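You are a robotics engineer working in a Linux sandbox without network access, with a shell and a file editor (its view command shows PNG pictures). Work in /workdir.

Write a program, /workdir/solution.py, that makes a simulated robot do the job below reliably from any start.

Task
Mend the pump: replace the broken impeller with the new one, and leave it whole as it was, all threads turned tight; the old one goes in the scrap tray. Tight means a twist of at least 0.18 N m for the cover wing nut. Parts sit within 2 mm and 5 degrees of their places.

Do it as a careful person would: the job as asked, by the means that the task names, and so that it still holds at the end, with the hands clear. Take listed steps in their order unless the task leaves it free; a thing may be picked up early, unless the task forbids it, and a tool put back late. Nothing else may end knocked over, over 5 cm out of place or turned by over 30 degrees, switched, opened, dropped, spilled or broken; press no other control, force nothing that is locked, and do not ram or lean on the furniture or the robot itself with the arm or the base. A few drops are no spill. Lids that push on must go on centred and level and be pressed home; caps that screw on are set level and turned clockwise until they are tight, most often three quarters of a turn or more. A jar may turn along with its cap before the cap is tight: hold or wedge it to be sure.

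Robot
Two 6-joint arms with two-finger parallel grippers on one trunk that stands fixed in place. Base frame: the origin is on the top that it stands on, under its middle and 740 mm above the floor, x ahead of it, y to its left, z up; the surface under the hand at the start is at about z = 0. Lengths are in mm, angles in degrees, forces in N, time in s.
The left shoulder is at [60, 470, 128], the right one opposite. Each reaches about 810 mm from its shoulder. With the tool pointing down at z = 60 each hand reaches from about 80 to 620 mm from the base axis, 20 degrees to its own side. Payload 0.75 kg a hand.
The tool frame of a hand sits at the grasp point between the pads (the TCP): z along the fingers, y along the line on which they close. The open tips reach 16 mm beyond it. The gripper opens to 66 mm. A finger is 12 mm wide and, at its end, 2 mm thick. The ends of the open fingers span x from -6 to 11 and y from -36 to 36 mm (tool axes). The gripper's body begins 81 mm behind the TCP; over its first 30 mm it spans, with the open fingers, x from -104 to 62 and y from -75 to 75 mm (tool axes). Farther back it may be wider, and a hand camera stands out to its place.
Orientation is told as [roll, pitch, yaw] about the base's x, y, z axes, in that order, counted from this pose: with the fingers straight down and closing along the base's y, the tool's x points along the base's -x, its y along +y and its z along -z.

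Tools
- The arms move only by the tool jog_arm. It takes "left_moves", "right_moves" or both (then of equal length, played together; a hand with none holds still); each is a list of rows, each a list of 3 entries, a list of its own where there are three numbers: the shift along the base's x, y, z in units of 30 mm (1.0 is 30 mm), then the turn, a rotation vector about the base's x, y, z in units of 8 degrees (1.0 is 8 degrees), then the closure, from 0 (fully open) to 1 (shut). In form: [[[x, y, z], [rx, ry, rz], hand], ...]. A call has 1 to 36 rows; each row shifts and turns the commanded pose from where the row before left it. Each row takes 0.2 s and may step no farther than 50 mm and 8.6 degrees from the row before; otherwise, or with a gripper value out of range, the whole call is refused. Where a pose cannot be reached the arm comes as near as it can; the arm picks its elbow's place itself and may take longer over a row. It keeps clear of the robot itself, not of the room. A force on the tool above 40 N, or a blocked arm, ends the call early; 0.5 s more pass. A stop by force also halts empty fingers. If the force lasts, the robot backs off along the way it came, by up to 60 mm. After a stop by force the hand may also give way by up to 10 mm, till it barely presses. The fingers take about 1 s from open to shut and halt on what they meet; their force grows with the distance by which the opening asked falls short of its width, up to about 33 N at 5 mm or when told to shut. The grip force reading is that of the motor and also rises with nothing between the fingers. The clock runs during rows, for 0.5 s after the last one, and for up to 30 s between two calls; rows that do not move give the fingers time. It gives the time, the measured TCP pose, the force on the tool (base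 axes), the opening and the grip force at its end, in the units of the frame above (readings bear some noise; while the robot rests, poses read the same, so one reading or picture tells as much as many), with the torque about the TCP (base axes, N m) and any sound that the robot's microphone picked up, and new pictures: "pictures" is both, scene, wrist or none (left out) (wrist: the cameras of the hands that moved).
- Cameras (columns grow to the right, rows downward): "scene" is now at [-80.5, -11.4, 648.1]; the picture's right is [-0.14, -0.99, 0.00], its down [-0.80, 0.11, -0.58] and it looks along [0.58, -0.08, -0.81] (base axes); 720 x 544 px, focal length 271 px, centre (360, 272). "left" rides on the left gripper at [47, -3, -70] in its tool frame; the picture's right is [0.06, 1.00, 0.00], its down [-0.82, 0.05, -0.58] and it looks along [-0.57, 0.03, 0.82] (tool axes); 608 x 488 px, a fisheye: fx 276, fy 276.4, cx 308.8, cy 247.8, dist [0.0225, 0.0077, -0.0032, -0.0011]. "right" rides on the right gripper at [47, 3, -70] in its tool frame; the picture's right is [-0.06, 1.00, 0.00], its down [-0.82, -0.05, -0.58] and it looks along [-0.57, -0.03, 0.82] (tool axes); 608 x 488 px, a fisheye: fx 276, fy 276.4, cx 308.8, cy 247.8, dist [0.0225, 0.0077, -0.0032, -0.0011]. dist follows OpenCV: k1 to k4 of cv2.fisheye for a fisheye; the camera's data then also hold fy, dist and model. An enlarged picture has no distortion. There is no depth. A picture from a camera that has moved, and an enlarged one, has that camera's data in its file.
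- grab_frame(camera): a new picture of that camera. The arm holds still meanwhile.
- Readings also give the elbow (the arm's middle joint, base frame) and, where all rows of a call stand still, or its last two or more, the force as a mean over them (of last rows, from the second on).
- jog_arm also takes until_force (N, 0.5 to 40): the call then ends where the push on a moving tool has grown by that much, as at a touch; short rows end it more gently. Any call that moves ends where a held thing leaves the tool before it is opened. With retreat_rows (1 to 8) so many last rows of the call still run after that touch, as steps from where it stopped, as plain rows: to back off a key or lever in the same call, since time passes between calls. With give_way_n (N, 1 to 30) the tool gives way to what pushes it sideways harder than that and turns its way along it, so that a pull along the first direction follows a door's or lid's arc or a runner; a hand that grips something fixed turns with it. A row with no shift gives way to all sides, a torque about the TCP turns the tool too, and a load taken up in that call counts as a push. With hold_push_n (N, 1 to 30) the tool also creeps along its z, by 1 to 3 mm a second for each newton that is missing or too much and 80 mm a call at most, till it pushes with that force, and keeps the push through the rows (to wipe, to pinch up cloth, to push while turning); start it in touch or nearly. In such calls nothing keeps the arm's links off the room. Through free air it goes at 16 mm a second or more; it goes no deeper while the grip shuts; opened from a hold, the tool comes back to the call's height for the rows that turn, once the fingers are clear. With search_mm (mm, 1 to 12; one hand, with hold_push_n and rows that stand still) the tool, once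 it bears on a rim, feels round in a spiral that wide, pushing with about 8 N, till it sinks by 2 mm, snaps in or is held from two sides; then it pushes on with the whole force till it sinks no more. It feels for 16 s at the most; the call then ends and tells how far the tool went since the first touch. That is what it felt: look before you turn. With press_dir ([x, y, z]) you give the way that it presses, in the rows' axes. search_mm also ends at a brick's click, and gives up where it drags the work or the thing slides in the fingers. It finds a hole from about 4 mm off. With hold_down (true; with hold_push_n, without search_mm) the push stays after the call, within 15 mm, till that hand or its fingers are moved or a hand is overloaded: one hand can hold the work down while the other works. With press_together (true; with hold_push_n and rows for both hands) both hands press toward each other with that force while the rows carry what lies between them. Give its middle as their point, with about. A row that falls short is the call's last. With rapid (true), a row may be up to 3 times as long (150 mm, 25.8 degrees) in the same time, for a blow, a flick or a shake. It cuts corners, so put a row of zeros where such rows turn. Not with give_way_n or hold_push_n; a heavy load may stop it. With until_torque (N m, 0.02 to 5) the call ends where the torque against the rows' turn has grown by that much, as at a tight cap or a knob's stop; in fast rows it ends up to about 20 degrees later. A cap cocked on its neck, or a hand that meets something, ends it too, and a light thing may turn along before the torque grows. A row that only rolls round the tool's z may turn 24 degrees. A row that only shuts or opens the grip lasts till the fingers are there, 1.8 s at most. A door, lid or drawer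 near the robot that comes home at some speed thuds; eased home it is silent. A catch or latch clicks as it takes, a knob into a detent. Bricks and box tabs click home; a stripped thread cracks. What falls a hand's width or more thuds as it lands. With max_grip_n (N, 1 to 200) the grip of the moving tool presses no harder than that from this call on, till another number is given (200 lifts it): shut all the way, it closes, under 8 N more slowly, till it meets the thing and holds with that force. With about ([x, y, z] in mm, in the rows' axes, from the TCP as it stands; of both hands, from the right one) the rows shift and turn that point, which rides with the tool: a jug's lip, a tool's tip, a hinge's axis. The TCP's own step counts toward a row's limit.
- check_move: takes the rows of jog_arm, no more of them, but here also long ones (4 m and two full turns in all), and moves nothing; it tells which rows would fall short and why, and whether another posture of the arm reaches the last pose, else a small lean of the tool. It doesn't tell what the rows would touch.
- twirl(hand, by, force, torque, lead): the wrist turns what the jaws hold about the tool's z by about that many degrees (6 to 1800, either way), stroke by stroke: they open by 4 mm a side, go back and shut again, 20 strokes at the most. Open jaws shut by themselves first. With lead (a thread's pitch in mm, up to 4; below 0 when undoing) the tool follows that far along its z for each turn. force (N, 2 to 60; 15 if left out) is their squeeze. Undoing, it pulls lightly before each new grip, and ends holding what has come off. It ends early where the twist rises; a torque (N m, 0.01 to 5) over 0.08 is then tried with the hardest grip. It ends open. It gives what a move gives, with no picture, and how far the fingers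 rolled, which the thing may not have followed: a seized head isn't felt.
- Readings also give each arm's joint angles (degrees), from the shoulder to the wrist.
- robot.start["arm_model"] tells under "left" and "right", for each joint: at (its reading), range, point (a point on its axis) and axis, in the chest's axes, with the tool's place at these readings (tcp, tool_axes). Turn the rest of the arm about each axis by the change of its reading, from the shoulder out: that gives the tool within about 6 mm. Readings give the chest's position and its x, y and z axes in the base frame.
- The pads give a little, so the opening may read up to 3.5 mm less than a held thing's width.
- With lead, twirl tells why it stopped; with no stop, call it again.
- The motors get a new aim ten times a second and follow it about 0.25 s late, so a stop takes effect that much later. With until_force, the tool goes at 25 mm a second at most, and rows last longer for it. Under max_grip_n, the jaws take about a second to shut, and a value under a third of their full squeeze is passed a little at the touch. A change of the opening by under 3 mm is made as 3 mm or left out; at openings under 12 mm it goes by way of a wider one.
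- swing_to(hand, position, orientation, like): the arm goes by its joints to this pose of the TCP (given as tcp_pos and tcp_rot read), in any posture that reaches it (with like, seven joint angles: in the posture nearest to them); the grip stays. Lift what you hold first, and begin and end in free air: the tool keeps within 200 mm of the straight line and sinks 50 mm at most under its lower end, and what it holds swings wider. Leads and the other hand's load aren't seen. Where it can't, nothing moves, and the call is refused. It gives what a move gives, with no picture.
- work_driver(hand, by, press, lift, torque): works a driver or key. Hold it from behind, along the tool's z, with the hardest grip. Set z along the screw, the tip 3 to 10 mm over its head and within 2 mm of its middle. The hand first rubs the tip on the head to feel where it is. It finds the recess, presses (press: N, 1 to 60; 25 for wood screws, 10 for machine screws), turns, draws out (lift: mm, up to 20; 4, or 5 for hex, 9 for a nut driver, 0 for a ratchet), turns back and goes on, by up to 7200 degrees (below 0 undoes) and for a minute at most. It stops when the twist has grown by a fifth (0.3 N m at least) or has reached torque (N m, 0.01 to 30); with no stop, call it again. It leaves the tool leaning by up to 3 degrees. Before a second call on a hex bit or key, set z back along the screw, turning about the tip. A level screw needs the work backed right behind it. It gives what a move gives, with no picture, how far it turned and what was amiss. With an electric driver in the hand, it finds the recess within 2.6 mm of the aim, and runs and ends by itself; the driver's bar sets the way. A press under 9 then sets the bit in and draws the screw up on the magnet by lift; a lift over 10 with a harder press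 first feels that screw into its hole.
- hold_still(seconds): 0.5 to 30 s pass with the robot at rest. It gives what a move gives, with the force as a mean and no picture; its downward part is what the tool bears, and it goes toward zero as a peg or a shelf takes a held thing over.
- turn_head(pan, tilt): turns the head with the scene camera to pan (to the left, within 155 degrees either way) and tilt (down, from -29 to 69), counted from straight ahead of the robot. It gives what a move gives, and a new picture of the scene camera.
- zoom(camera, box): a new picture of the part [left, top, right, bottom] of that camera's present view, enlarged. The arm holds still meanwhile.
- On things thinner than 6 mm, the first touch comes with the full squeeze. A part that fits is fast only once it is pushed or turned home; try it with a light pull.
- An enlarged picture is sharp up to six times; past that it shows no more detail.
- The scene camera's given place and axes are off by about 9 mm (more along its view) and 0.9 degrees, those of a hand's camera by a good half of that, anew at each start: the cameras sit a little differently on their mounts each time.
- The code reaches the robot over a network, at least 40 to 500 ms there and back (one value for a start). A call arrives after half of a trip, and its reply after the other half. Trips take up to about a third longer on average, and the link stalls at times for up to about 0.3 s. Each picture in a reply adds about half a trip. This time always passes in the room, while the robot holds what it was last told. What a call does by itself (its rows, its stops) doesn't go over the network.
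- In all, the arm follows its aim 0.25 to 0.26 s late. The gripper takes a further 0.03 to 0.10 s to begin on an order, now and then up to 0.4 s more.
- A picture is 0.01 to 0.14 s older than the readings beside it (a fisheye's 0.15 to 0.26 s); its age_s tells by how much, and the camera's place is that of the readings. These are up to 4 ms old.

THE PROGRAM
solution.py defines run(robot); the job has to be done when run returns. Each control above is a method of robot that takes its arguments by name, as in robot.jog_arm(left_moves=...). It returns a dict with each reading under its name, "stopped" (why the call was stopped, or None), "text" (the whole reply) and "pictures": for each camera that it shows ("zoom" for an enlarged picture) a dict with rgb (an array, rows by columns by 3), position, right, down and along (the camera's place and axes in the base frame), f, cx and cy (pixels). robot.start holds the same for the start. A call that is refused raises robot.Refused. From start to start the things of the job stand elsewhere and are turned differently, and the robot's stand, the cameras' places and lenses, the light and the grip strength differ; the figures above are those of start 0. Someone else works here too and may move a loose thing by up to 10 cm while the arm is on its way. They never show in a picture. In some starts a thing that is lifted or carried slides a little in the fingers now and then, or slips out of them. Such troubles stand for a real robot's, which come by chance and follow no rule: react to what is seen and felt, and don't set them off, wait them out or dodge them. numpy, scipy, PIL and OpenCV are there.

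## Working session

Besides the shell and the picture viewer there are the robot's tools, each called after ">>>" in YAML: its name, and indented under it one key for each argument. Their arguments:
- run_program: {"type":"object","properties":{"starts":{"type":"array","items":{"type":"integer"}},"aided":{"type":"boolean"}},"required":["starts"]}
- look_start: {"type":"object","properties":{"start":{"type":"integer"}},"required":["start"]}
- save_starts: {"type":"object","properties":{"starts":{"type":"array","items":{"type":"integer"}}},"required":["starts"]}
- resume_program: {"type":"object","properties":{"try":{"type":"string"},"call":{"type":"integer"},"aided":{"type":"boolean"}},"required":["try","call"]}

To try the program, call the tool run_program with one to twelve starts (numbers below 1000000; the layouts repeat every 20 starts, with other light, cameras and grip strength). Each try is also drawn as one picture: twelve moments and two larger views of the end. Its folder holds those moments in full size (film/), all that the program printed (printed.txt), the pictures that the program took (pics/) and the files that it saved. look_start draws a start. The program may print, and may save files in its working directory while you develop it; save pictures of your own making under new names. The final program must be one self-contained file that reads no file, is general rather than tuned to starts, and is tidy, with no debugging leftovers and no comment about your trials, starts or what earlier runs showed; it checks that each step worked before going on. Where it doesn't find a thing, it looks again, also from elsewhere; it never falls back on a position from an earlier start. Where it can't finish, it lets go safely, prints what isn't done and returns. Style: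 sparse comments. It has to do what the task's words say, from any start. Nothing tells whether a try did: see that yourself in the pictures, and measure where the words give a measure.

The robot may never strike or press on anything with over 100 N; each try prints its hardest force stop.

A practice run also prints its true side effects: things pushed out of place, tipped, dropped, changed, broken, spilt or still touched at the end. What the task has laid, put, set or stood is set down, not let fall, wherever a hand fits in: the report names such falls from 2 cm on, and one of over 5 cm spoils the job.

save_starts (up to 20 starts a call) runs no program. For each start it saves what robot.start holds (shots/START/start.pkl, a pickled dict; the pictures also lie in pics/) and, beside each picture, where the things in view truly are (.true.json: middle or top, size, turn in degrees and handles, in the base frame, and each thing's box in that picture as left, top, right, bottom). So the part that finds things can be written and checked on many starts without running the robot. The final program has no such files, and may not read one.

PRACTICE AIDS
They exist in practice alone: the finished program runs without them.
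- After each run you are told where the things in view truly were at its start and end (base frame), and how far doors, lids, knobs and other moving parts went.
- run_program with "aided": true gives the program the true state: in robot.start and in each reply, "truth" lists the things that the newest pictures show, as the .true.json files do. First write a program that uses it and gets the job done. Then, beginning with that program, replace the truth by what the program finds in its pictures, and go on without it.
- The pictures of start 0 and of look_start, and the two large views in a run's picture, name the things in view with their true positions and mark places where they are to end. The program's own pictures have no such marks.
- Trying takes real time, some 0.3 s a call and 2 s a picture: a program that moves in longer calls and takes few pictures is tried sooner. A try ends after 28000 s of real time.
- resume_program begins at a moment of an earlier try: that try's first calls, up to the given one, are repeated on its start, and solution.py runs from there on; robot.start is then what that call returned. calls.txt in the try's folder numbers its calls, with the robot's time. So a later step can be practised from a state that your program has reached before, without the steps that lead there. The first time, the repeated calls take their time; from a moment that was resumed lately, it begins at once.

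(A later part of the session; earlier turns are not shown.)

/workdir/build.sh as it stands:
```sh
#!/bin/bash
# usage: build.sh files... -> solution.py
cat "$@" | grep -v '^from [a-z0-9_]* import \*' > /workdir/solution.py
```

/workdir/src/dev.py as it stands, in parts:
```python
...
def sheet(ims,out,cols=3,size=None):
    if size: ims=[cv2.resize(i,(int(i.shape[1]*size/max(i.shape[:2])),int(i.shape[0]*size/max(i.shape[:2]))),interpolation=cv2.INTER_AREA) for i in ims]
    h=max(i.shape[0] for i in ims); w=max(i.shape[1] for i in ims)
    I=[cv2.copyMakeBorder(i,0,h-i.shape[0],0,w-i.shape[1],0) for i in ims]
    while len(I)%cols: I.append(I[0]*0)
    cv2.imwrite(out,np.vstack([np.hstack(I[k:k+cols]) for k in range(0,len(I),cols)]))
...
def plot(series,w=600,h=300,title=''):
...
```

```bash
cd /workdir; cat > src/a_base.py <<'E'
import itertools

import cv2
import numpy as np
from scipy.optimize import least_squares
from scipy.spatial.transform import Rotation as Rot

DOWN = np.diag([-1.0, 1.0, -1.0])
JOINTS = [0, 1, 3, 4, 5, 6]


class Failed(Exception):
    pass


def norm(v):
    return float(np.linalg.norm(v))


def unit(v):
    return np.asarray(v, float) / (norm(v) + 1e-12)


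def wrap(angle, period=360.0):
    return (angle + period / 2) % period - period / 2


def rot(vector):
    return cv2.Rodrigues(np.radians(np.asarray(vector, float)))[0]


def rotvec(R):
    return Rot.from_matrix(R).as_rotvec(degrees=True)


def rz(angle):
    return rot([0, 0, angle])


def turn_onto(a, b):
    axis = np.cross(unit(a), unit(b))
    return rot(unit(axis) * np.degrees(np.arctan2(norm(axis), unit(a) @ unit(b))))


def pose(p=(0, 0, 0), R=None):
    T = np.eye(4)
    T[:3, 3] = p
    if R is not None:
        T[:3, :3] = R
    return T


def up(dz):
    return pose((0, 0, dz))


def inv(T):
    return pose(-T[:3, :3].T @ T[:3, 3], T[:3, :3].T)


def apply(T, points):
    return np.asarray(points, float) @ T[:3, :3].T + T[:3, 3]


def nudge(x):
    return pose(x[:3], rot(x[3:]))


def gap(A, B):
    return np.r_[A[:3, 3] - B[:3, 3], rotvec(A[:3, :3] @ B[:3, :3].T)]


def heading(T):
    return float(np.degrees(np.arctan2(T[1, 0] - T[0, 1], T[0, 0] + T[1, 1])))


def lean(T):
    return float(np.degrees(np.arccos(np.clip(T[2, 2], -1, 1))))


def upright(p, yaw=0.0):
    return pose(p, rz(yaw))


def nearest_rotation(M):
    u, _, v = np.linalg.svd(M)
    return u @ v

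E
cat > src/b_arm.py <<'E'
from a_base import *

class Chain:
    def __init__(self, model, chest):
        self.at = np.array(model['at'])[JOINTS]
        self.points = np.array(model['point'])[JOINTS] + chest
        self.axes = np.array([unit(model['axis'][j]) for j in JOINTS])
        self.home = pose(np.array(model['tcp']) + chest, nearest_rotation(np.array(model['tool_axes']).T))

    def walk(self, q):
        T, axes, points = np.eye(4), [], []
        for axis, point, angle in zip(self.axes, self.points, q - self.at):
            axes.append(T[:3, :3] @ axis)
            points.append(apply(T, point))
            R = rot(axis * angle)
            T = T @ pose(point - R @ point, R)
        return T @ self.home, np.array(axes), np.array(points)

    def forward(self, q):
        return self.walk(q)[0]

    def jacobian(self, q, tip=(0, 0, 0)):
        T, axes, points = self.walk(q)
        return np.vstack([np.radians(np.cross(axes, apply(T, tip) - points).T), axes.T])

    def inverse(self, T, q):
        q, weight = np.array(q, float), np.array([1, 1, 1, 5, 5, 5.0])
        for _ in range(40):
            J = self.jacobian(q) * weight[:, None]
            step = np.linalg.solve(J.T @ J + 0.005 * np.eye(6), J.T @ (weight * gap(T, self.forward(q))))
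            q += step * min(1, 20 / (np.abs(step).max() + 1e-9))
            if np.abs(step).max() < 2e-3:
                break
        return q


def tool_pose(spec):
    """A spec is [x, y, z, lean about x, lean about y, yaw]; its yaw counts whole turns."""
    return pose(spec[:3], rot([spec[3], spec[4], 0]) @ rz(spec[5]) @ DOWN)


def tool_spec(T, near_yaw):
    tilt = turn_onto([0, 0, -1], T[:3, 2])
    yaw = heading(tilt.T @ T[:3, :3] @ DOWN)
    return np.r_[T[:3, 3], rotvec(tilt)[:2], near_yaw + wrap(yaw - near_yaw)]


class Arm:
    """One arm, driven by joint angles with its friction fed forward."""

    FRICTION = np.array([0.13, 1.10, 0.33, 0.14, 0.16, 0.18])
    SAG = np.array([0.0, -0.55, 0.15, 0.0, -0.75, 0.0])
    JITTER = np.array([0.07, 0.12, 0.17, 0.09, 0.15, 0.12])
    STIFFNESS = np.array([0.75, 1.8, 3.7, 0.4, 0.45, 0.12])
    REACH = 601.0
    ROLL = 168.0

    def __init__(self, link, side):
        self.link, self.side = link, side
        start = link.robot.start
        self.chain = Chain(start['arm_model'][side], np.array([0, 0, round(start['chest position'][2])]))
        self.sign = np.sign(self.chain.axes[0, 2])
        self.shoulder = self.chain.points[1]
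        self.offsets, self.base = np.zeros(6), np.zeros(3)
        self.q = self.chain.at.copy()
        self.read(start)
        self.aim = pose(self.reported[:3, 3], DOWN) if lean(self.reported @ pose(R=DOWN)) < 3 else self.reported
        self.mount = inv(self.reported) @ camera_pose(start['pictures'][side])
        self.closure = 0.0
        self.sense = np.zeros(6)

    def read(self, reply):
        R = Rot.from_euler('xyz', reply[self.side + '_tcp_rot'], degrees=True).as_matrix()
        self.reported = pose(reply[self.side + '_tcp_pos'], R @ DOWN)
        angles = np.array(reply[self.side + '_joint angles'])[JOINTS]
        fine = np.linalg.solve(self._normal(angles), self._weighted(angles).T @ (
            gap(self.reported, self.chain.forward(angles)) * [10, 10, 10, 25, 25, 25]))
        self.q = angles + fine
        self.width = reply[self.side + '_gripper_width']
        self.force = np.array(reply.get(self.side + '_mean force', reply[self.side + '_ft_force']))
        self.moment = np.array(reply[self.side + '_moment'])

    def _weighted(self, q):
        return self.chain.jacobian(q) * np.array([10, 10, 10, 25, 25, 25.0])[:, None]

    def _normal(self, q):
        J = self._weighted(q)
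        return J.T @ J + 400 * np.eye(6)

    def tool(self, q=None):
        return pose(self.base) @ self.chain.forward((self.q if q is None else q) + self.offsets)

    def camera(self):
        return self.tool() @ self.mount

    def spec(self, q=None):
        q = self.q if q is None else q
        return tool_spec(self.tool(q), self.sign * (q[0] - q[5]))

    def bearing(self, p):
        """The yaw at which the wrist's roll is in the middle of its range, with the tool over p."""
        d = np.asarray(p)[:2] - self.shoulder[:2]
        return float(np.degrees(np.arctan2(d[1], d[0])))

    def stretch(self, spec):
        T = tool_pose(spec)
        wrist = self.chain.walk(self.q)[2][4]
        return norm(apply(T, [0, 0, -norm(wrist - self.chain.forward(self.q)[:3, 3])]) - self.base - self.shoulder)

    def solve(self, spec, seed=None):
        seed = np.array(self.q if seed is None else seed)
        seed[0] = self.sign * self.bearing(spec)
        seed[5] = seed[0] - self.sign * spec[5]
        seed[2] = max(seed[2], 30)
        return self.chain.inverse(pose(-self.base) @ tool_pose(spec), seed + self.offsets) - self.offsets

    def reaches(self, spec, margin=0.0):
        if self.stretch(spec) > 612:
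            return False
        q = self.solve(spec)
        points = self.chain.walk(q)[2]
        return (norm(gap(self.tool(q), tool_pose(spec))) < 0.3 and norm(points[4] - points[1]) < self.REACH - margin
                and q[2] > 12 and abs(q[5]) < self.ROLL + 3 and -100 < q[4] < 123 and -95 < q[1] < 66)

    def lag(self):
        return self.chain.inverse(self.aim, self.q) - self.q - self.SAG

    def drive(self, aims, closure=None, **options):
        """Sends joint aims as rows; returns the last reply."""
        self.closure = self.closure if closure is None else closure
        limit = 24.0 if options.get('rapid') else 8.2
        rows, poses = [], []
        last = self.aim
        for q in aims:
            T = self.chain.forward(q + self.SAG)
            d = gap(T, last)
            n = int(max(norm(d[:3]) / 45, norm(d[3:]) / limit)) + 1
            rows += [[(d[:3] / 30 / n).tolist(), (d[3:] / 8 / n).tolist(), float(self.closure)]] * n
            poses += [T] * n
            last = T
        reply = None
        for k in range(0, len(rows), 36):
            reply = self.link.call('jog_arm', **{self.side + '_moves': rows[k:k + 36]}, pictures='none', **options)
            self.aim = poses[min(k + 36, len(rows)) - 1]
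            if reply['stopped']:
                self.aim = self.chain.forward(self.q + self.SAG)
                self.sense = np.zeros(6)
                break
        return reply

    def follow(self, path, closure=None, learn=True, load=0.0, rest=1, **options):
        """Plays joint waypoints; joints that have nowhere to go are left in the middle of their friction."""
        path = np.array(path)
        steps = np.diff(np.vstack([self.q, path]), axis=0)
        sense = np.zeros_like(steps)
        for k in range(len(path)):
            ahead = steps[k:k + 3].sum(0)
            sense[k] = np.where(np.abs(ahead) > 0.02, np.sign(ahead), sense[k - 1] if k else 0)
        aims = list(path + sense * self.FRICTION + load)
        self.sense = sense[-1]
        reply = self.drive(aims + aims[-1:] * rest, closure, **options)
        if learn and not reply['stopped']:
            miss = (path[-1] - self.q) * (self.sense != 0)
            self.aim = self.chain.forward(aims[-1] + self.SAG - np.clip(0.85 * miss, -3, 3))
        return reply

    def line(self, specs, pace=28.0, spin=8.0):
        here, q, path = self.spec(), self.q, []
        for spec in specs:
            d = np.asarray(spec, float) - here
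            n = int(max(norm(d[:3]) / pace, norm(d[3:]) / spin)) + 1
            for k in range(1, n + 1):
                q = self.solve(here + d * k / n, q)
                path.append(q)
            here = here + d
        return path

    def go(self, *specs, pace=28.0, spin=8.0, **options):
        if spin > 8:
            options['rapid'] = True
        return self.follow(self.line(specs, pace, spin), **options)

    def settle(self, spec, tip=(0, 0, 0), within=(0.35, 1.0, 0.7, 1.0), tries=10):
        """Trims the pose with as few joints as help; within: sideways, height, lean, yaw."""
        goal = tool_pose(spec) @ pose(tip)
        scale = np.array(within, float)[[0, 0, 1, 2, 2, 3]]
        for k in range(tries + 1):
            e = gap(goal, self.tool() @ pose(tip)) / scale
            miss = max(norm(e[:2]), abs(e[2]), norm(e[3:5]), abs(e[5]))
            if miss < 1 + 0.06 * k or k == tries:
                return miss
            J = self.chain.jacobian(self.q + self.offsets, tip) / scale[:, None]
            noise = ((J * self.JITTER) ** 2).sum(0)
            best, step = np.inf, None
            for use in itertools.product((False, True), repeat=6):
                use = np.array(use)
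                if use.any():
                    x = np.zeros(6)
                    x[use] = np.linalg.solve(J[:, use].T @ J[:, use] + 0.1 * np.eye(use.sum()), J[:, use].T @ e)
                    cost = ((e - J @ x) ** 2).sum() + noise[use].sum()
                    if cost < best:
                        best, step = cost, x
            n = int(np.abs(step).max() / 2) + 1
            self.follow([self.q + step * (i + 1) / n for i in range(n)])

    def jaws(self, width, rest=0):
        self.closure = float(np.clip(1 - width / 66, 0, 1))
        row = [[0, 0, 0], [0, 0, 0], self.closure]
        return self.link.call('jog_arm', **{self.side + '_moves': [row] * (1 + rest)}, pictures='none')


def camera_pose(picture):
    return pose(picture['position'], nearest_rotation(np.stack([picture[k] for k in ('right', 'down', 'along')], 1)))


class Link:
    def __init__(self, robot):
        self.robot = robot
        self.arms = {side: Arm(self, side) for side in ('left', 'right')}

    def call(self, name, **arguments):
        reply = getattr(self.robot, name)(**arguments)
        for side, arm in self.arms.items():
            if side + '_tcp_pos' in reply:
                arm.read(reply)
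        return reply

E
cat > tmp/e5.py <<'E'
import pickle
def run(robot):
    L=Link(robot);s=robot.start;log=[];rng=np.random.default_rng(0)
    T={t['name']:t for t in s['truth'] if 'centre' in t};c=np.array(T['pump cover']['centre'])*[1,1,0]
    L.arms['left'].go([260,330,220,0,0,0])
    for side in ('right','left'):
        a=L.arms[side];b=a.bearing(c);u=np.array([np.cos(np.radians(b)),np.sin(np.radians(b)),0]);w=np.array([-u[1],u[0],0])
        def pic(tag):
            r=L.call('grab_frame',camera=side);log.append((side,tag,a.q.copy(),a.width,r['pictures'][side]));return r
        for yaw,(du,dw),z in ((-130,(-20,0),190),(-65,(-10,50),200),(0,(-70,0),185),(65,(-10,-50),200),(130,(-40,0),185),(40,(30,0),185),(-30,(-40,-40),240)):
            cam=c+du*u+dw*w+[0,0,z+70];R=turn_onto([0,0,-1],c+[0,0,70]-cam)@rz(b+yaw)@DOWN@rot([0,-3,0])
            sp=tool_spec(pose(cam-R@[47,0,-70],R),b+yaw)
            while not a.reaches(sp,8): sp[:3]-=u*8
            a.go(sp,spin=16,rest=2);print(side,sp.round(),(a.spec()-sp).round(1));pic('cal')
        if side=='right':
          for i in range(12):
            sp=np.r_[c+[0,0,180]+rng.uniform(-15,15,3),0,0,b+rng.uniform(-30,30)];n=len(log);t0=L.call('hold_still',seconds=.5)['t']
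            a.go(sp);e0=a.spec()-sp;m=a.settle(sp);e1=a.spec()-sp;r=L.call('hold_still',seconds=1.5)
            print(e0.round(1),round(m,2),e1.round(1),(a.spec()-sp).round(1),round(r['t']-t0,1))
        a.go([120,-a.sign*130,130,0,0,a.sign*90-a.sign*0],spin=16) if False else a.go([170,-a.sign*170,200,0,0,0],spin=16)
        for wd in (66,40,18,0):
            a.jaws(wd,2);pic('fing')
            r=L.call('zoom',camera=side,box=[200,170,420,330]);log.append((side,'fz',a.q.copy(),a.width,r['pictures']['zoom']))
        a.jaws(30)
        if side=='right':
          sc=s['pictures']['scene']
          for yaw in (0,90):
            p=np.array([250,-150,260.]);ax=np.cross(np.cross([0,0,1],p-sc['position']),p-sc['position'])
            a.go(tool_spec(pose(p,turn_onto([0,0,-1],ax)@rz(yaw-22)@DOWN),0),spin=16,rest=2)
            d=apply(a.tool(),[0,0,-30])-sc['position'];uu,vv=sc['cx']+sc['f']*d@sc['right']/(d@sc['along']),sc['cy']+sc['f']*d@sc['down']/(d@sc['along'])
            r=L.call('zoom',camera='scene',box=[int(uu-65),int(vv-49),int(uu+65),int(vv+49)]);log.append((side,'sz',a.q.copy(),a.width,r['pictures']['zoom']))
        a.jaws(66);a.go([260,-a.sign*330,220,0,0,0],spin=16)
        pickle.dump((s,log),open('log.pkl','wb'))
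E
./build.sh src/a_base.py src/b_arm.py tmp/e5.py
```

```text
(no output)
```

>>> run_program:
  starts: [3,8]
  aided: true

```text
start 3: the program ran to its end; ended at 202 s after 170 calls; force stops 0; side effects: none; picture: runs/008_start3/film.png
truly, at the start (base frame, mm): drain pump middle [276.0, -11.0, 59.0], turned -95.0 degrees; new impeller middle [369.0, -256.0, 16.0], turned -89.0 degrees; lint screen middle [267.0, -10.0, 112.0], turned -95.0 degrees; pump cover middle [267.0, -10.0, 125.0], turned -95.0 degrees; cover wing nut middle [272.0, 49.0, 120.0], turned -95.0 degrees; cover wing nut middle [262.0, -70.0, 120.0], turned -95.0 degrees; scrap tray top [324.0, 196.0, 4.0], turned -95.0 degrees; scrap tray middle [324.0, 196.0, 18.0], turned -95.0 degrees; drain pump leaflet middle [576.0, -41.0, 133.0], turned -94.0 degrees; blue parts tray middle [325.0, -307.0, 8.0], turned -89.0 degrees; yellow t-shirt middle [436.0, 437.0, 34.0], its own corners (two of the hem, then the upper outer ends) [[437.0, 368.0, 2.0], [437.0, 424.0, 1.0], [530.0, 465.0, 1.0], [355.0, 378.0, 5.0]], the middle of its top edge [442.0, 528.0, 2.0], 21% lying open
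truly, at the end (base frame, mm): drain pump middle [276.0, -11.0, 59.0], turned -95.0 degrees; new impeller middle [369.0, -256.0, 16.0], turned -89.0 degrees; pump cover middle [267.0, -10.0, 125.0], turned -95.0 degrees; cover wing nut middle [272.0, 49.0, 120.0], turned -95.0 degrees; cover wing nut middle [262.0, -70.0, 120.0], turned -95.0 degrees; scrap tray top [324.0, 196.0, 4.0], turned -95.0 degrees; blue parts tray middle [325.0, -307.0, 8.0], turned -89.0 degrees; scrap tray middle [324.0, 196.0, 18.0], turned -95.0 degrees; yellow t-shirt middle [436.0, 437.0, 34.0], its own corners (two of the hem, then the upper outer ends) [[437.0, 368.0, 2.0], [437.0, 424.0, 1.0], [530.0, 465.0, 1.0], [355.0, 378.0, 5.0]], the middle of its top edge [442.0, 528.0, 2.0], 21% lying open; drain pump leaflet middle [576.0, -41.0, 133.0], turned -94.0 degrees
right [284. -67. 190.   3.  -4. -64.] [ 0.3  0.2  0.7 -0.7 -0.2  0.2]
right [283.  -1. 217.  -3. -17.   1.] [-0.4  0.5 -2.5 -0.2  0.8  0.1]
right [267.  -9. 210.  22. -10.  66.] [-0.6 -0.4  3.1  0.2  0.5  0.2]
right [263.   7. 217.  11.  14. 131.] [ 0.7  1.1 -2.8 -0.3  0.7 -0.5]
right [208. -47. 182.  10.  -2. 196.] [ 0.5 -0.9  4.5  0.1  0.6  0.5]
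right [238.   5. 182.  -6.   5. 106.] [-0.   0.5 -4.5 -1.   0.2  0.2]
right [323. -19. 247.  14.   2.  35.] [ 1.4  0.2 -1.5 -0.7 -0.4 -0.4]
[-2.4 -1.   1.8  0.1 -0.4  0. ] 1.03 [-0.   0.  -0.9 -0.1 -0.7 -0.1] [ 0.1  0.4 -0.7 -0.1 -0.8 -0.1] 13.3
[-1.5  1.6  0.2  0.1  0.7  0.2] 1.76 [ 0.4  0.5 -0.4 -0.2 -0.4  0.1] [ 0.4  0.3 -0.6 -0.2 -0.3  0.1] 14.8
[ 0.2 -1.   0.6 -0.4 -0.2  0.3] 0.99 [ 0.1  0.3 -1.  -0.  -0.3 -0. ] [-0.1  0.2 -1.3 -0.1 -0.2  0. ] 12.7
[0.1 1.3 1.3 0.3 0.3 0.4] 1.08 [ 0.3 -0.1 -0.3  0.   0.1 -0.3] [ 0.2  0.   0.4  0.2  0.1 -0.3] 5.4
[ 0.5 -1.1 -1.9 -0.1  0.1  0. ] 1.06 [-0.1 -0.4  0.7  0.2  0.1  0.2] [ 0.  -0.3  1.3  0.2  0.1  0.1] 9.7
[ 0.9  1.3  4.3  0.4 -0.1 -0.4] 1.06 [ 0.1 -0.4  0.3 -0.3  0.3 -0. ] [ 0.2 -0.4  0.3 -0.3  0.3 -0.1] 9.8
[ 1.2  0.6 -4.7 -0.1 -0.1 -0.2] 1.04 [-0.2  0.2  0.2  0.7  0.3 -0.1] [-0.1  0.   0.6  0.7  0.4 -0.1] 9.9
[-0.2 -1.6  1.7 -0.3 -0.3 -0.1] 1.76 [-0.1 -0.3  1.8 -0.7  0.  -0. ] [-0.3 -0.6  1.5 -0.8  0.1 -0. ] 14.6
[-1.8 -1.9 -0.3 -0.1  0.1 -0.1] 0.82 [-0.1  0.1 -0.5  0.4 -0.4 -0.1] [-0.1  0.1 -0.3  0.4 -0.4 -0.1] 4.3
[-1.2  0.3  0.4 -0.2  0.2  0. ] 1.19 [ 0.4 -0.2  1.  -0.3 -0.2 -0. ] [ 0.5 -0.1  1.5 -0.2 -0.2 -0. ] 7.4
[ 0.3 -0.4  0.4  0.2  0.1 -0. ] 0.89 [-0.3  0.2  0.7  0.5  0.3 -0. ] [-0.1  0.1  0.7  0.5  0.3 -0. ] 8.6
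[ 1.2  0.5 -1.3 -0.2  0.2  0. ] 0.76 [-0.1 -0.   0.8  0.1  0.3  0. ] [-0.1 -0.4  0.4  0.   0.3  0. ] 5.6
left [ 213.   16.  190.   -5.    0. -197.] [ 1.2 -1.3 -8.4  0.3 -0.1 -0.1]
left [ 260.  -20.  217.  -10.   14. -132.] [-0.6 -2.  -3.6  0.7 -0.5  0.5]
left [267. -11. 210. -22.  -9. -67.] [ 0.  -0.3  4.7  0.2 -0.4 -0.3]
left [279. -12. 217.   3. -17.  -2.] [ 0.3  0.2 -3.5  0.9 -0.2 -0.6]
left [280.  58. 182.  -9.  -6.  64.] [-1.8  0.9  5.1  0.3 -0.4  0.5]
left [291.  16. 182.   7.   1. -27.] [ 2.2 -1.  -4.8  0.6  0.6  0.2]
left [223. -45. 247.  -8. -12. -97.] [ 0.7 -1.   0.4  0.2  0.6 -0.1]

start 8: the program ran to its end; ended at 231 s after 173 calls; force stops 0; side effects: none; picture: runs/008_start8/film.png
truly, at the start (base frame, mm): drain pump middle [243.0, -28.0, 59.0], turned -86.0 degrees; new impeller middle [376.0, -234.0, 16.0], turned -91.0 degrees; lint screen middle [234.0, -29.0, 112.0], turned -86.0 degrees; pump cover middle [234.0, -29.0, 125.0], turned -86.0 degrees; cover wing nut middle [231.0, 31.0, 120.0], turned -86.0 degrees; cover wing nut middle [238.0, -89.0, 120.0], turned -86.0 degrees; scrap tray top [328.0, 195.0, 4.0], turned -114.0 degrees; scrap tray middle [328.0, 195.0, 18.0], turned -114.0 degrees; blue parts tray middle [331.0, -284.0, 8.0], turned -91.0 degrees; drain pump leaflet middle [579.0, -70.0, 133.0], turned -86.0 degrees; yellow t-shirt middle [437.0, 436.0, 34.0], its own corners (two of the hem, then the upper outer ends) [[437.0, 367.0, 2.0], [437.0, 424.0, 1.0], [530.0, 465.0, 1.0], [355.0, 377.0, 5.0]], the middle of its top edge [442.0, 527.0, 2.0], 21% lying open
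truly, at the end (base frame, mm): drain pump middle [243.0, -28.0, 59.0], turned -86.0 degrees; new impeller middle [376.0, -234.0, 16.0], turned -91.0 degrees; pump cover middle [234.0, -29.0, 125.0], turned -86.0 degrees; cover wing nut middle [231.0, 31.0, 120.0], turned -86.0 degrees; cover wing nut middle [238.0, -89.0, 120.0], turned -86.0 degrees; scrap tray top [328.0, 195.0, 4.0], turned -114.0 degrees; blue parts tray middle [331.0, -284.0, 8.0], turned -91.0 degrees; scrap tray middle [328.0, 195.0, 18.0], turned -114.0 degrees; yellow t-shirt middle [437.0, 436.0, 34.0], its own corners (two of the hem, then the upper outer ends) [[437.0, 367.0, 2.0], [437.0, 424.0, 1.0], [530.0, 465.0, 1.0], [355.0, 377.0, 5.0]], the middle of its top edge [442.0, 527.0, 2.0], 21% lying open; drain pump leaflet middle [579.0, -70.0, 133.0], turned -86.0 degrees
right [253. -85. 190.   3.  -4. -62.] [-0.4  0.7 -0.1 -0.5 -0.4  0.3]
right [249. -20. 217.  -2. -17.   4.] [-1.1  1.3 -1.5 -0.   0.5 -0. ]
right [234. -28. 210.  22.  -9.  68.] [ 0.8 -1.4  3.1 -0.1  0.4 -0.3]
right [229. -12. 217.  10.  14. 133.] [ 1.5 -0.5 -2.5 -0.3  0.5 -0.3]
right [177. -68. 182.  10.  -2. 199.] [-0.8  0.6  3.5 -0.1  0.4  0.4]
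right [216.  14. 182.  -6.   4. 108.] [-0.8 -0.5 -5.  -0.6 -0.1  0.1]
right [290. -36. 247.  14.   3.  38.] [ 1.1 -0.6  1.3 -0.6 -0.5 -0.1]
[-0.1  1.5  1.4 -0.1  0.1  0. ] 6.3 [-1.  -1.9 -1.   0.4 -0.3  0.1] [-1.  -2.  -1.2  0.4 -0.3  0. ] 16.0
[-0.7  0.1 -4.8 -0.4  0.3  0.2] 0.88 [ 0.3  0.   0.6  0.3 -0.4  0.1] [ 0.2 -0.   0.3  0.3 -0.4  0.1] 11.8
[-1.3  1.2  0.5 -0.1 -0.3  0.5] 3.77 [ 0.9  1.  -0.4 -0.1 -0.7 -0.1] [ 0.7  1.  -0.7 -0.1 -0.7 -0.1] 16.6
[ 0.1 -0.6 -1.7 -0.4  0.2 -0. ] 1.47 [-0.3 -0.4 -0.8  0.5 -0.  -0.1] [-0.3 -0.8 -1.   0.4  0.  -0.1] 15.7
[-0.1 -1.7 -1.3 -0.5 -0.1 -0.1] 1.37 [ 0.2 -0.4  0.2  0.6  0.  -0.3] [ 0.4 -0.4  0.5  0.6  0.  -0.3] 15.7
[ 0.2  0.7  3.3  0.3 -0.2 -0. ] 1.37 [-0.1 -0.5 -1.   0.1  0.3  0. ] [-0.1 -0.6 -1.   0.1  0.3  0. ] 12.0
[ 0.6 -2.  -3.8 -0.3  0.3 -0.2] 1.03 [-0.1 -0.2  0.4  0.7  0.2 -0.1] [-0.1  0.1  1.2  0.9  0.1 -0.1] 6.3
[ 0.3  0.7  2.   0.1 -0.5  0.2] 0.82 [-0.1  0.1 -0.3 -0.5 -0.3 -0.1] [-0.   0.2 -0.6 -0.5 -0.3 -0.1] 5.7
[ 0.9  0.2 -0.2 -0.2  0.   0.3] 1.13 [-0.1 -0.1  0.4  0.4 -0.7  0.1] [-0.3 -0.1  0.8  0.5 -0.7  0.1] 9.4
[-1.2 -0.1 -1.8  0.1  0.1  0.2] 0.66 [ 0.  -0.2  0.1  0.  -0.2 -0. ] [-0.1 -0.3  0.4  0.  -0.2 -0. ] 10.7
[-1.   0.9 -2.8 -0.2  0.4  0.1] 0.87 [ 0.2 -0.2 -0.  -0.1 -0.1  0.1] [-0.4  0.1  0.4  0.   0.1  0.1] 5.9
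[ 0.1 -1.4 -0.1 -0.2  0.1  0.1] 0.94 [0.3 0.1 0.5 0.1 0.  0.1] [0.5 0.2 1.  0.2 0.1 0.1] 7.5
left [ 182.    1.  190.   -5.    1. -201.] [ 0.6 -2.5 -6.9  0.4  0.1  0.1]
left [ 226.  -39.  217.   -9.   14. -136.] [ 1.  -0.8 -3.2  0.2 -0.3  0.1]
left [234. -30. 210. -22.  -8. -71.] [-0.8  1.4 -0.3  0.8 -0.3 -0.4]
left [246. -31. 217.   2. -17.  -6.] [ 0.7 -1.  -0.4  0.3 -0.7 -0.4]
left [252.  38. 182.  -9.  -6.  59.] [-0.1  0.7  3.   0.4 -0.1  0.4]
left [257.   3. 182.   7.   0. -31.] [ 0.1  0.3 -1.5  0.1  0.5  0.1]
left [ 185.  -53.  247.   -9.  -11. -101.] [-0.8 -1.9 -0.2  0.3  0.3 -0. ]
```

```bash
cd /workdir; python3 - <<'E'
import sys;sys.path[:0]=['src']
from dev import *
s,log=pickle.load(open('runs/008_start3/log.pkl','rb'))
I=[l[4]['rgb'][:,:,::-1] for l in log if l[0]=='right' and l[1] in('fz','sz')]
I=[(np.sqrt(i/255.)*255).astype(np.uint8) for i in I]
sheet(I,'tmp/a.jpg',3)
print([(l[3],l[4]['f'],l[4]['cx'],l[4]['cy']) for l in log if l[0]=='right' and l[1] in('fz','sz')])
E
```

```text
[(66.0, 703.9, 300.1, 297.4), (40.0, 703.9, 300.1, 297.4), (17.9, 703.9, 300.1, 297.4), (0.0, 703.9, 300.1, 297.4), (29.9, 1628.5, 88.6, 615.4), (29.9, 1628.5, 83.1, 620.9)]
```

View /workdir/tmp/a.jpg

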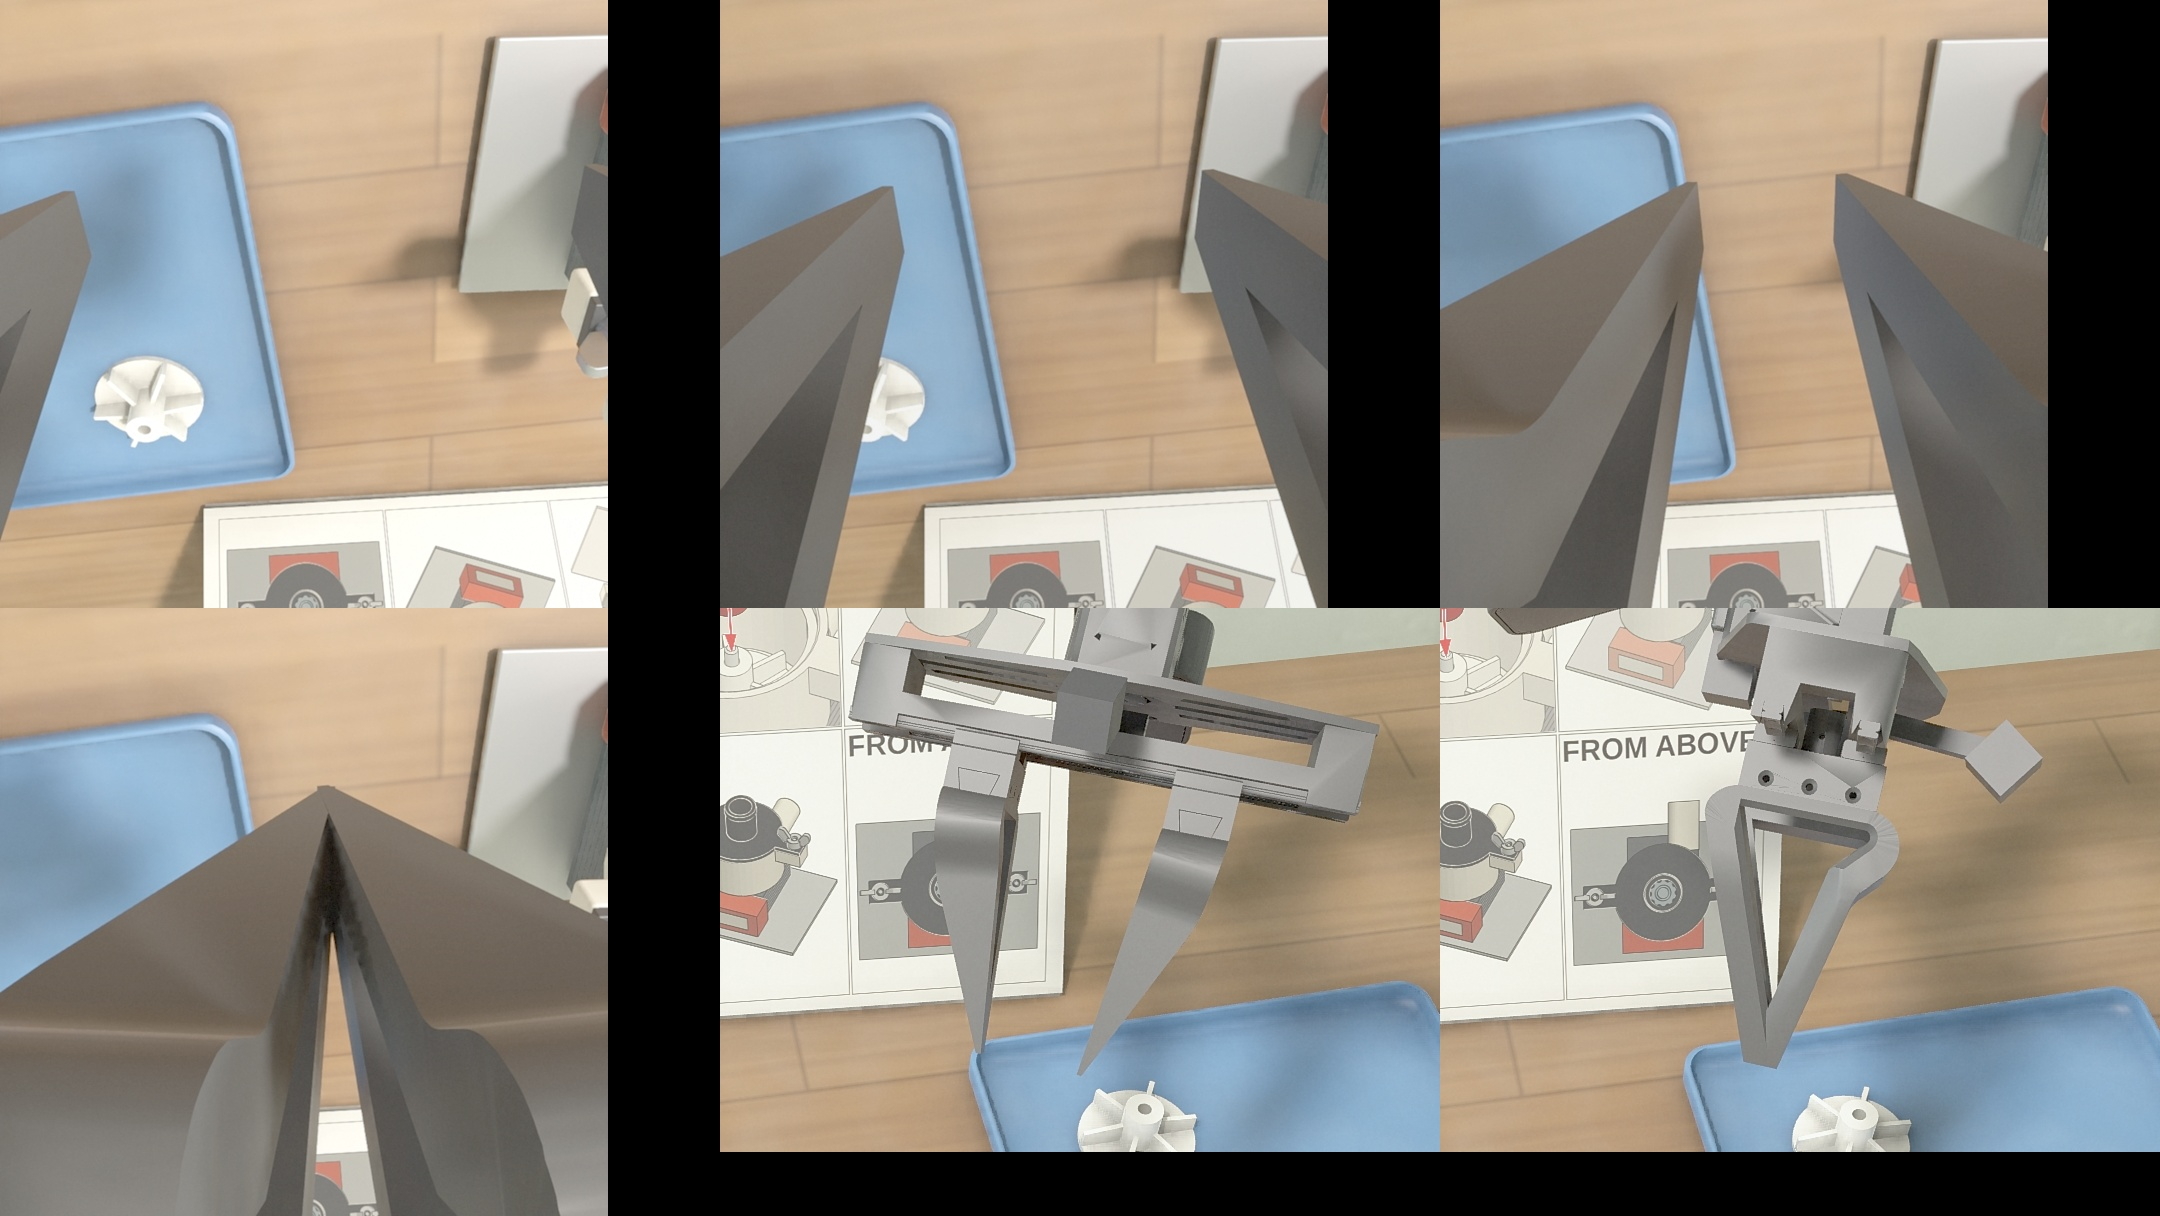

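```bash
cd /workdir; cat > tmp/e6.py <<'E'
import pickle
def run(robot):
    L=Link(robot);s=robot.start;log=[];rng=np.random.default_rng(0);f=open('trace.txt','w')
    np.set_printoptions(suppress=True,linewidth=200,precision=2,formatter={'float':lambda x:'%5.2f'%x})
    a=L.arms['right'];a.go([250,-40,190,0,0,60])
    fol=a.follow
    def follow(path,**k):
        q=a.q.copy();r=fol(path,**k);print('want',path[-1]-q,'got',a.q-q,'e',(a.spec()-sp)[:3],file=f);return r
    a.follow=follow
    for i in range(3):
        sp=np.r_[[250,-40,190]+rng.uniform(-15,15,3),0,0,60+rng.uniform(-30,30)];a.go(sp);a.settle(sp);print(file=f)
    a.follow=fol
    for j in (0,3,4,2):
        q0=a.chain.inverse(a.aim,a.q)-a.SAG;qq=a.q.copy();o=[]
        for k in list(range(1,15))+list(range(13,-9,-1)):
            q=q0.copy();q[j]+=k*.05;a.drive([q]);o.append(a.q[j]-qq[j])
        print(j,np.array(o),file=f)
    f.close()
E
./build.sh src/a_base.py src/b_arm.py tmp/e6.py
```

```text
(no output)
```

>>> run_program:
  starts: [8]

```text
start 8: the program ran to its end; ended at 186 s after 176 calls; force stops 0; side effects: none; picture: runs/009_start8/film.png
truly, at the start (base frame, mm): drain pump middle [243.0, -28.0, 59.0], turned -86.0 degrees; new impeller middle [376.0, -234.0, 16.0], turned -91.0 degrees; lint screen middle [234.0, -29.0, 112.0], turned -86.0 degrees; pump cover middle [234.0, -29.0, 125.0], turned -86.0 degrees; cover wing nut middle [231.0, 31.0, 120.0], turned -86.0 degrees; cover wing nut middle [238.0, -89.0, 120.0], turned -86.0 degrees; scrap tray top [328.0, 195.0, 4.0], turned -114.0 degrees; scrap tray middle [328.0, 195.0, 18.0], turned -114.0 degrees; blue parts tray middle [331.0, -284.0, 8.0], turned -91.0 degrees; drain pump leaflet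 middle [579.0, -70.0, 133.0], turned -86.0 degrees; yellow t-shirt middle [437.0, 436.0, 34.0], its own corners (two of the hem, then the upper outer ends) [[437.0, 367.0, 2.0], [437.0, 424.0, 1.0], [530.0, 465.0, 1.0], [355.0, 377.0, 5.0]], the middle of its top edge [442.0, 527.0, 2.0], 21% lying open
truly, at the end (base frame, mm): drain pump middle [243.0, -28.0, 59.0], turned -86.0 degrees; new impeller middle [376.0, -234.0, 16.0], turned -91.0 degrees; lint screen middle [234.0, -29.0, 112.0], turned -86.0 degrees; pump cover middle [234.0, -29.0, 125.0], turned -86.0 degrees; cover wing nut middle [231.0, 31.0, 120.0], turned -86.0 degrees; cover wing nut middle [238.0, -89.0, 120.0], turned -86.0 degrees; scrap tray top [328.0, 195.0, 4.0], turned -114.0 degrees; scrap tray middle [328.0, 195.0, 18.0], turned -114.0 degrees; blue parts tray middle [331.0, -284.0, 8.0], turned -91.0 degrees; drain pump leaflet middle [579.0, -70.0, 133.0], turned -86.0 degrees; yellow t-shirt middle [437.0, 436.0, 34.0], its own corners (two of the hem, then the upper outer ends) [[437.0, 367.0, 2.0], [437.0, 424.0, 1.0], [530.0, 465.0, 1.0], [355.0, 377.0, 5.0]], the middle of its top edge [442.0, 527.0, 2.0], 21% lying open
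```

```bash
cd /workdir; cat runs/009_start8/trace.txt
```

```text
want [-0.67 -1.02  4.01 -0.20 -3.40 28.23] got [-0.54 -0.73  3.42 -0.47 -3.14 27.97] e [ 0.56  1.40  0.68]
want [ 0.00  0.00  0.00  0.00  0.42  0.35] got [ 0.04 -0.04  0.23 -0.18  0.03  0.62] e [ 0.47  0.37 -0.22]
want [ 0.00  0.00  0.00  0.00  0.00 -0.18] got [ 0.01 -0.02  0.02  0.00  0.02  0.01] e [ 0.30  0.29 -0.12]
want [ 0.00  0.00  0.00  0.00  0.00 -0.18] got [-0.01 -0.02  0.54  0.01 -0.28 -0.31] e [-0.09 -0.65 -2.72]
want [ 0.00 -0.33  0.00  0.00 -0.25  0.00] got [ 0.01 -0.34 -0.02 -0.04 -0.47  0.01] e [ 0.52  0.64  0.15]
want [ 0.00  0.00  0.00  0.00  0.23  0.00] got [ 0.02 -0.04  0.29  0.01  0.14  0.01] e [-0.28 -0.70 -1.02]
want [ 0.00  0.00  0.00  0.00 -0.21  0.00] got [-0.00 -0.02  0.12  0.03  0.00 -0.00] e [-0.57 -1.07 -1.50]
want [ 0.00 -0.17  0.00  0.00 -0.38  0.00] got [ 0.01 -0.07  0.01 -0.03 -0.02  0.01] e [-0.56 -1.08 -0.99]
want [ 0.00  0.00  0.00  0.00 -0.34  0.00] got [ 0.02 -0.03  0.47 -0.05 -0.85  0.01] e [-0.01 -0.01 -3.15]
want [ 0.00 -0.34  0.00  0.00  0.00  0.00] got [ 0.01 -0.57  0.05  0.01  0.04  0.00] e [-0.43 -0.66  1.26]
want [ 0.00  0.19  0.00  0.00 -0.16  0.12] got [-0.06  0.03  0.27  0.15 -0.12 -0.04] e [-0.68 -1.15 -0.44]

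want [ 0.22  5.51 -12.04  0.32  7.26 -42.46] got [-0.35  5.83 -11.63 -0.05  7.88 -40.70] e [ 4.29 -5.38 -4.82]
want [ 0.73  0.00 -0.97  0.00  0.00 -1.50] got [ 0.01 -0.01 -0.53 -0.13 -0.11 -0.90] e [ 5.48 -3.71 -2.04]
want [ 0.77  0.00 -0.36  0.00  0.00 -0.64] got [ 0.12  0.03 -0.11 -0.29 -0.04 -0.10] e [ 5.68 -3.23 -1.71]
want [ 0.00 -0.22  0.00  1.85 -0.23 -1.00] got [-0.00  0.01  0.04  0.79 -0.56  0.04] e [ 4.00 -0.42 -2.01]
want [ 0.45 -0.24  0.00  0.00  0.29 -0.73] got [ 0.00 -0.04 -0.09  0.23  0.50 -0.25] e [ 2.61 -1.45 -1.20]
want [ 0.35  0.00  0.00  0.00  0.00 -0.57] got [ 0.00 -0.00  0.00  0.05 -0.20 -0.20] e [ 2.71 -0.75 -1.20]
want [ 0.33 -0.18  0.00  0.00  0.00 -0.41] got [ 0.10  0.02 -0.28 -0.04  0.38 -0.04] e [ 1.85 -0.84  0.13]
want [ 0.00  0.00  0.00  0.57  0.00 -0.53] got [-0.00 -0.04  0.05  0.34 -0.07 -0.04] e [ 0.79 -0.32  0.24]
want [ 0.00  0.00  0.00  0.23  0.00 -0.50] got [-0.01  0.02 -0.11  0.35  0.24  0.01] e [-0.40 -0.29  0.70]

want [ 1.25 -0.84  0.28 -0.90  0.10 44.22] got [ 4.67 -1.16 -0.09 -1.55 -0.09 39.66] e [-24.20 11.11  4.72]
want [-3.40  0.00  0.75  0.62  0.00  4.17] got [-2.98 -0.11  1.41  0.71 -0.74  2.65] e [-3.82  1.11 -1.72]
want [-0.47  0.00 -0.19  0.00  0.00  1.72] got [-0.27 -0.05 -0.42 -0.07 -0.63  1.45] e [-0.15  3.26  0.89]
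want [ 0.00  0.00  0.00 -0.40  0.85  0.56] got [ 0.03 -0.01 -0.06 -0.85  0.00  0.94] e [ 2.37  2.34  1.33]
want [ 0.00  0.16  0.00  0.37  0.95 -0.29] got [-0.00 -0.02  0.03  0.58  0.77 -0.24] e [-0.53  0.56  1.29]
want [ 0.00  0.00  0.00 -0.19  0.00  0.00] got [ 0.03  0.01 -0.00 -0.43  0.13 -0.14] e [ 0.42 -0.32  1.26]
want [ 0.00  0.15  0.00  0.16  0.00  0.00] got [ 0.03 -0.03  0.01  0.43 -0.06 -0.12] e [-1.16  0.51  1.44]
want [ 0.00  0.16  0.00 -0.35  0.00  0.21] got [-0.02  0.05 -0.04 -0.48  0.08  0.07] e [ 0.47 -0.28  1.22]
want [ 0.00  0.14  0.00  0.17  0.00  0.13] got [ 0.05 -0.03  0.05  0.35 -0.03 -0.05] e [-1.09  0.28  1.20]
want [ 0.00  0.15  0.00 -0.31  0.00  0.22] got [ 0.10  0.01  0.02 -0.67 -0.02  0.57] e [ 0.30 -0.29  1.03]
want [ 0.00  0.13  0.00  0.13  0.00 -0.23] got [ 0.01  0.24 -0.02  0.24  0.05 -0.35] e [-0.46  0.23 -0.92]

0 [ 0.00  0.06  0.10  0.18  0.37  0.38  0.38  0.54  0.57  0.58  0.58  0.57  0.74  0.74  0.75  0.75  0.74  0.73  0.73  0.64  0.65  0.62  0.47  0.47  0.40  0.34  0.25  0.24  0.23  0.17  0.06  0.04 -0.02
 -0.07 -0.10 -0.14]
3 [-0.00 -0.00 -0.00 -0.00  0.31  0.31  0.31  0.31  0.31  0.31  0.31  0.32  0.32  0.99  0.98  0.98  0.99  0.99  0.99  0.57  0.48  0.48  0.48  0.48  0.49  0.30  0.29  0.29  0.29  0.29  0.25  0.25 -0.22
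 -0.22 -0.22 -0.23]
4 [ 0.01  0.01 -0.01  0.01  0.02  0.02  0.01 -0.01 -0.06  0.12  0.12  0.18  0.18  0.18  0.21  0.21  0.21  0.21  0.22  0.20  0.27  0.49  0.51  0.51  0.50  0.50 -0.13 -0.13 -0.18 -0.18 -0.18 -0.18 -0.19
 -0.19 -0.61 -0.62]
2 [-0.02 -0.02 -0.04 -0.02 -0.03 -0.02  0.12  0.14  0.18  0.19  0.18  0.18  0.32  0.34  0.38  0.42  0.42  0.43  0.43  0.43  0.39  0.17  0.12  0.10  0.02  0.07  0.06 -0.03 -0.09 -0.10 -0.51 -0.58 -0.58
 -0.89 -0.96 -1.00]
```

```bash
cd /workdir; cat > tmp/e7.py <<'E'
import pickle
def run(robot):
    L=Link(robot);s=robot.start;log=[]
    L.arms['left'].go([260,330,220,0,0,0]);a=L.arms['right'];a.go([250,-40,190,0,0,60])
    q0=a.q.copy();e=np.eye(6)
    for mode in ('plain','wiggle','hold'):
        for k in list(range(0,8))+list(range(8,-8,-1))+list(range(-8,1)):
            q=q0+e[2]*k*.06 if mode!='hold' else q0+e[2]*.2
            a.drive(([q+e[1]*.8,q-e[1]*.6] if mode!='plain' else [])+[q]*4)
            log.append((mode,k,a.q-q0,a.force,a.moment))
            if mode=='hold' and len([l for l in log if l[0]=='hold'])>14: break
    pickle.dump(log,open('log.pkl','wb'))
E
./build.sh src/a_base.py src/b_arm.py tmp/e7.py; cat > tmp/k7.py <<'E'
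import sys;sys.path[:0]=['src','tmp']
from dev import *
log=pickle.load(open(sys.argv[1],'rb'));ims=[]
for mode in ('plain','wiggle','hold'):
    K=[l for l in log if l[0]==mode];q=np.array([l[2] for l in K]);F=np.array([l[3] for l in K]);c=np.array([l[1]*.06 for l in K])
    ims+=[plot([c]+list(q.T[:5]),title=mode+' cmd k, q0 r,q1 g,q2 b,q3 m,q4 y'),plot(list(F.T)+[20*(c-q[:,2])],title='F xyz, 20*lag')]
sheet(ims,'tmp/a.png',2)
E
```

```text
(no output)
```

>>> run_program:
  starts: [8]
  aided: true

```text
start 8: the program ran to its end; ended at 154 s after 83 calls; force stops 0; side effects: none; picture: runs/010_start8/film.png
truly, at the start (base frame, mm): drain pump middle [243.0, -28.0, 59.0], turned -86.0 degrees; new impeller middle [376.0, -234.0, 16.0], turned -91.0 degrees; lint screen middle [234.0, -29.0, 112.0], turned -86.0 degrees; pump cover middle [234.0, -29.0, 125.0], turned -86.0 degrees; cover wing nut middle [231.0, 31.0, 120.0], turned -86.0 degrees; cover wing nut middle [238.0, -89.0, 120.0], turned -86.0 degrees; scrap tray top [328.0, 195.0, 4.0], turned -114.0 degrees; scrap tray middle [328.0, 195.0, 18.0], turned -114.0 degrees; blue parts tray middle [331.0, -284.0, 8.0], turned -91.0 degrees; drain pump leaflet middle [579.0, -70.0, 133.0], turned -86.0 degrees; yellow t-shirt middle [437.0, 436.0, 34.0], its own corners (two of the hem, then the upper outer ends) [[437.0, 367.0, 2.0], [437.0, 424.0, 1.0], [530.0, 465.0, 1.0], [355.0, 377.0, 5.0]], the middle of its top edge [442.0, 527.0, 2.0], 21% lying open
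truly, at the end (base frame, mm): drain pump middle [243.0, -28.0, 59.0], turned -86.0 degrees; new impeller middle [376.0, -234.0, 16.0], turned -91.0 degrees; lint screen middle [234.0, -29.0, 112.0], turned -86.0 degrees; pump cover middle [234.0, -29.0, 125.0], turned -86.0 degrees; cover wing nut middle [231.0, 31.0, 120.0], turned -86.0 degrees; cover wing nut middle [238.0, -89.0, 120.0], turned -86.0 degrees; scrap tray top [328.0, 195.0, 4.0], turned -114.0 degrees; scrap tray middle [328.0, 195.0, 18.0], turned -114.0 degrees; yellow t-shirt middle [437.0, 436.0, 34.0], its own corners (two of the hem, then the upper outer ends) [[437.0, 367.0, 2.0], [437.0, 424.0, 1.0], [530.0, 465.0, 1.0], [355.0, 377.0, 5.0]], the middle of its top edge [442.0, 527.0, 2.0], 21% lying open; blue parts tray middle [331.0, -284.0, 8.0], turned -91.0 degrees; drain pump leaflet middle [579.0, -70.0, 133.0], turned -86.0 degrees
```

```bash
cd /workdir; python3 tmp/k7.py runs/010_start8/log.pkl
```

```text
(no output)
```

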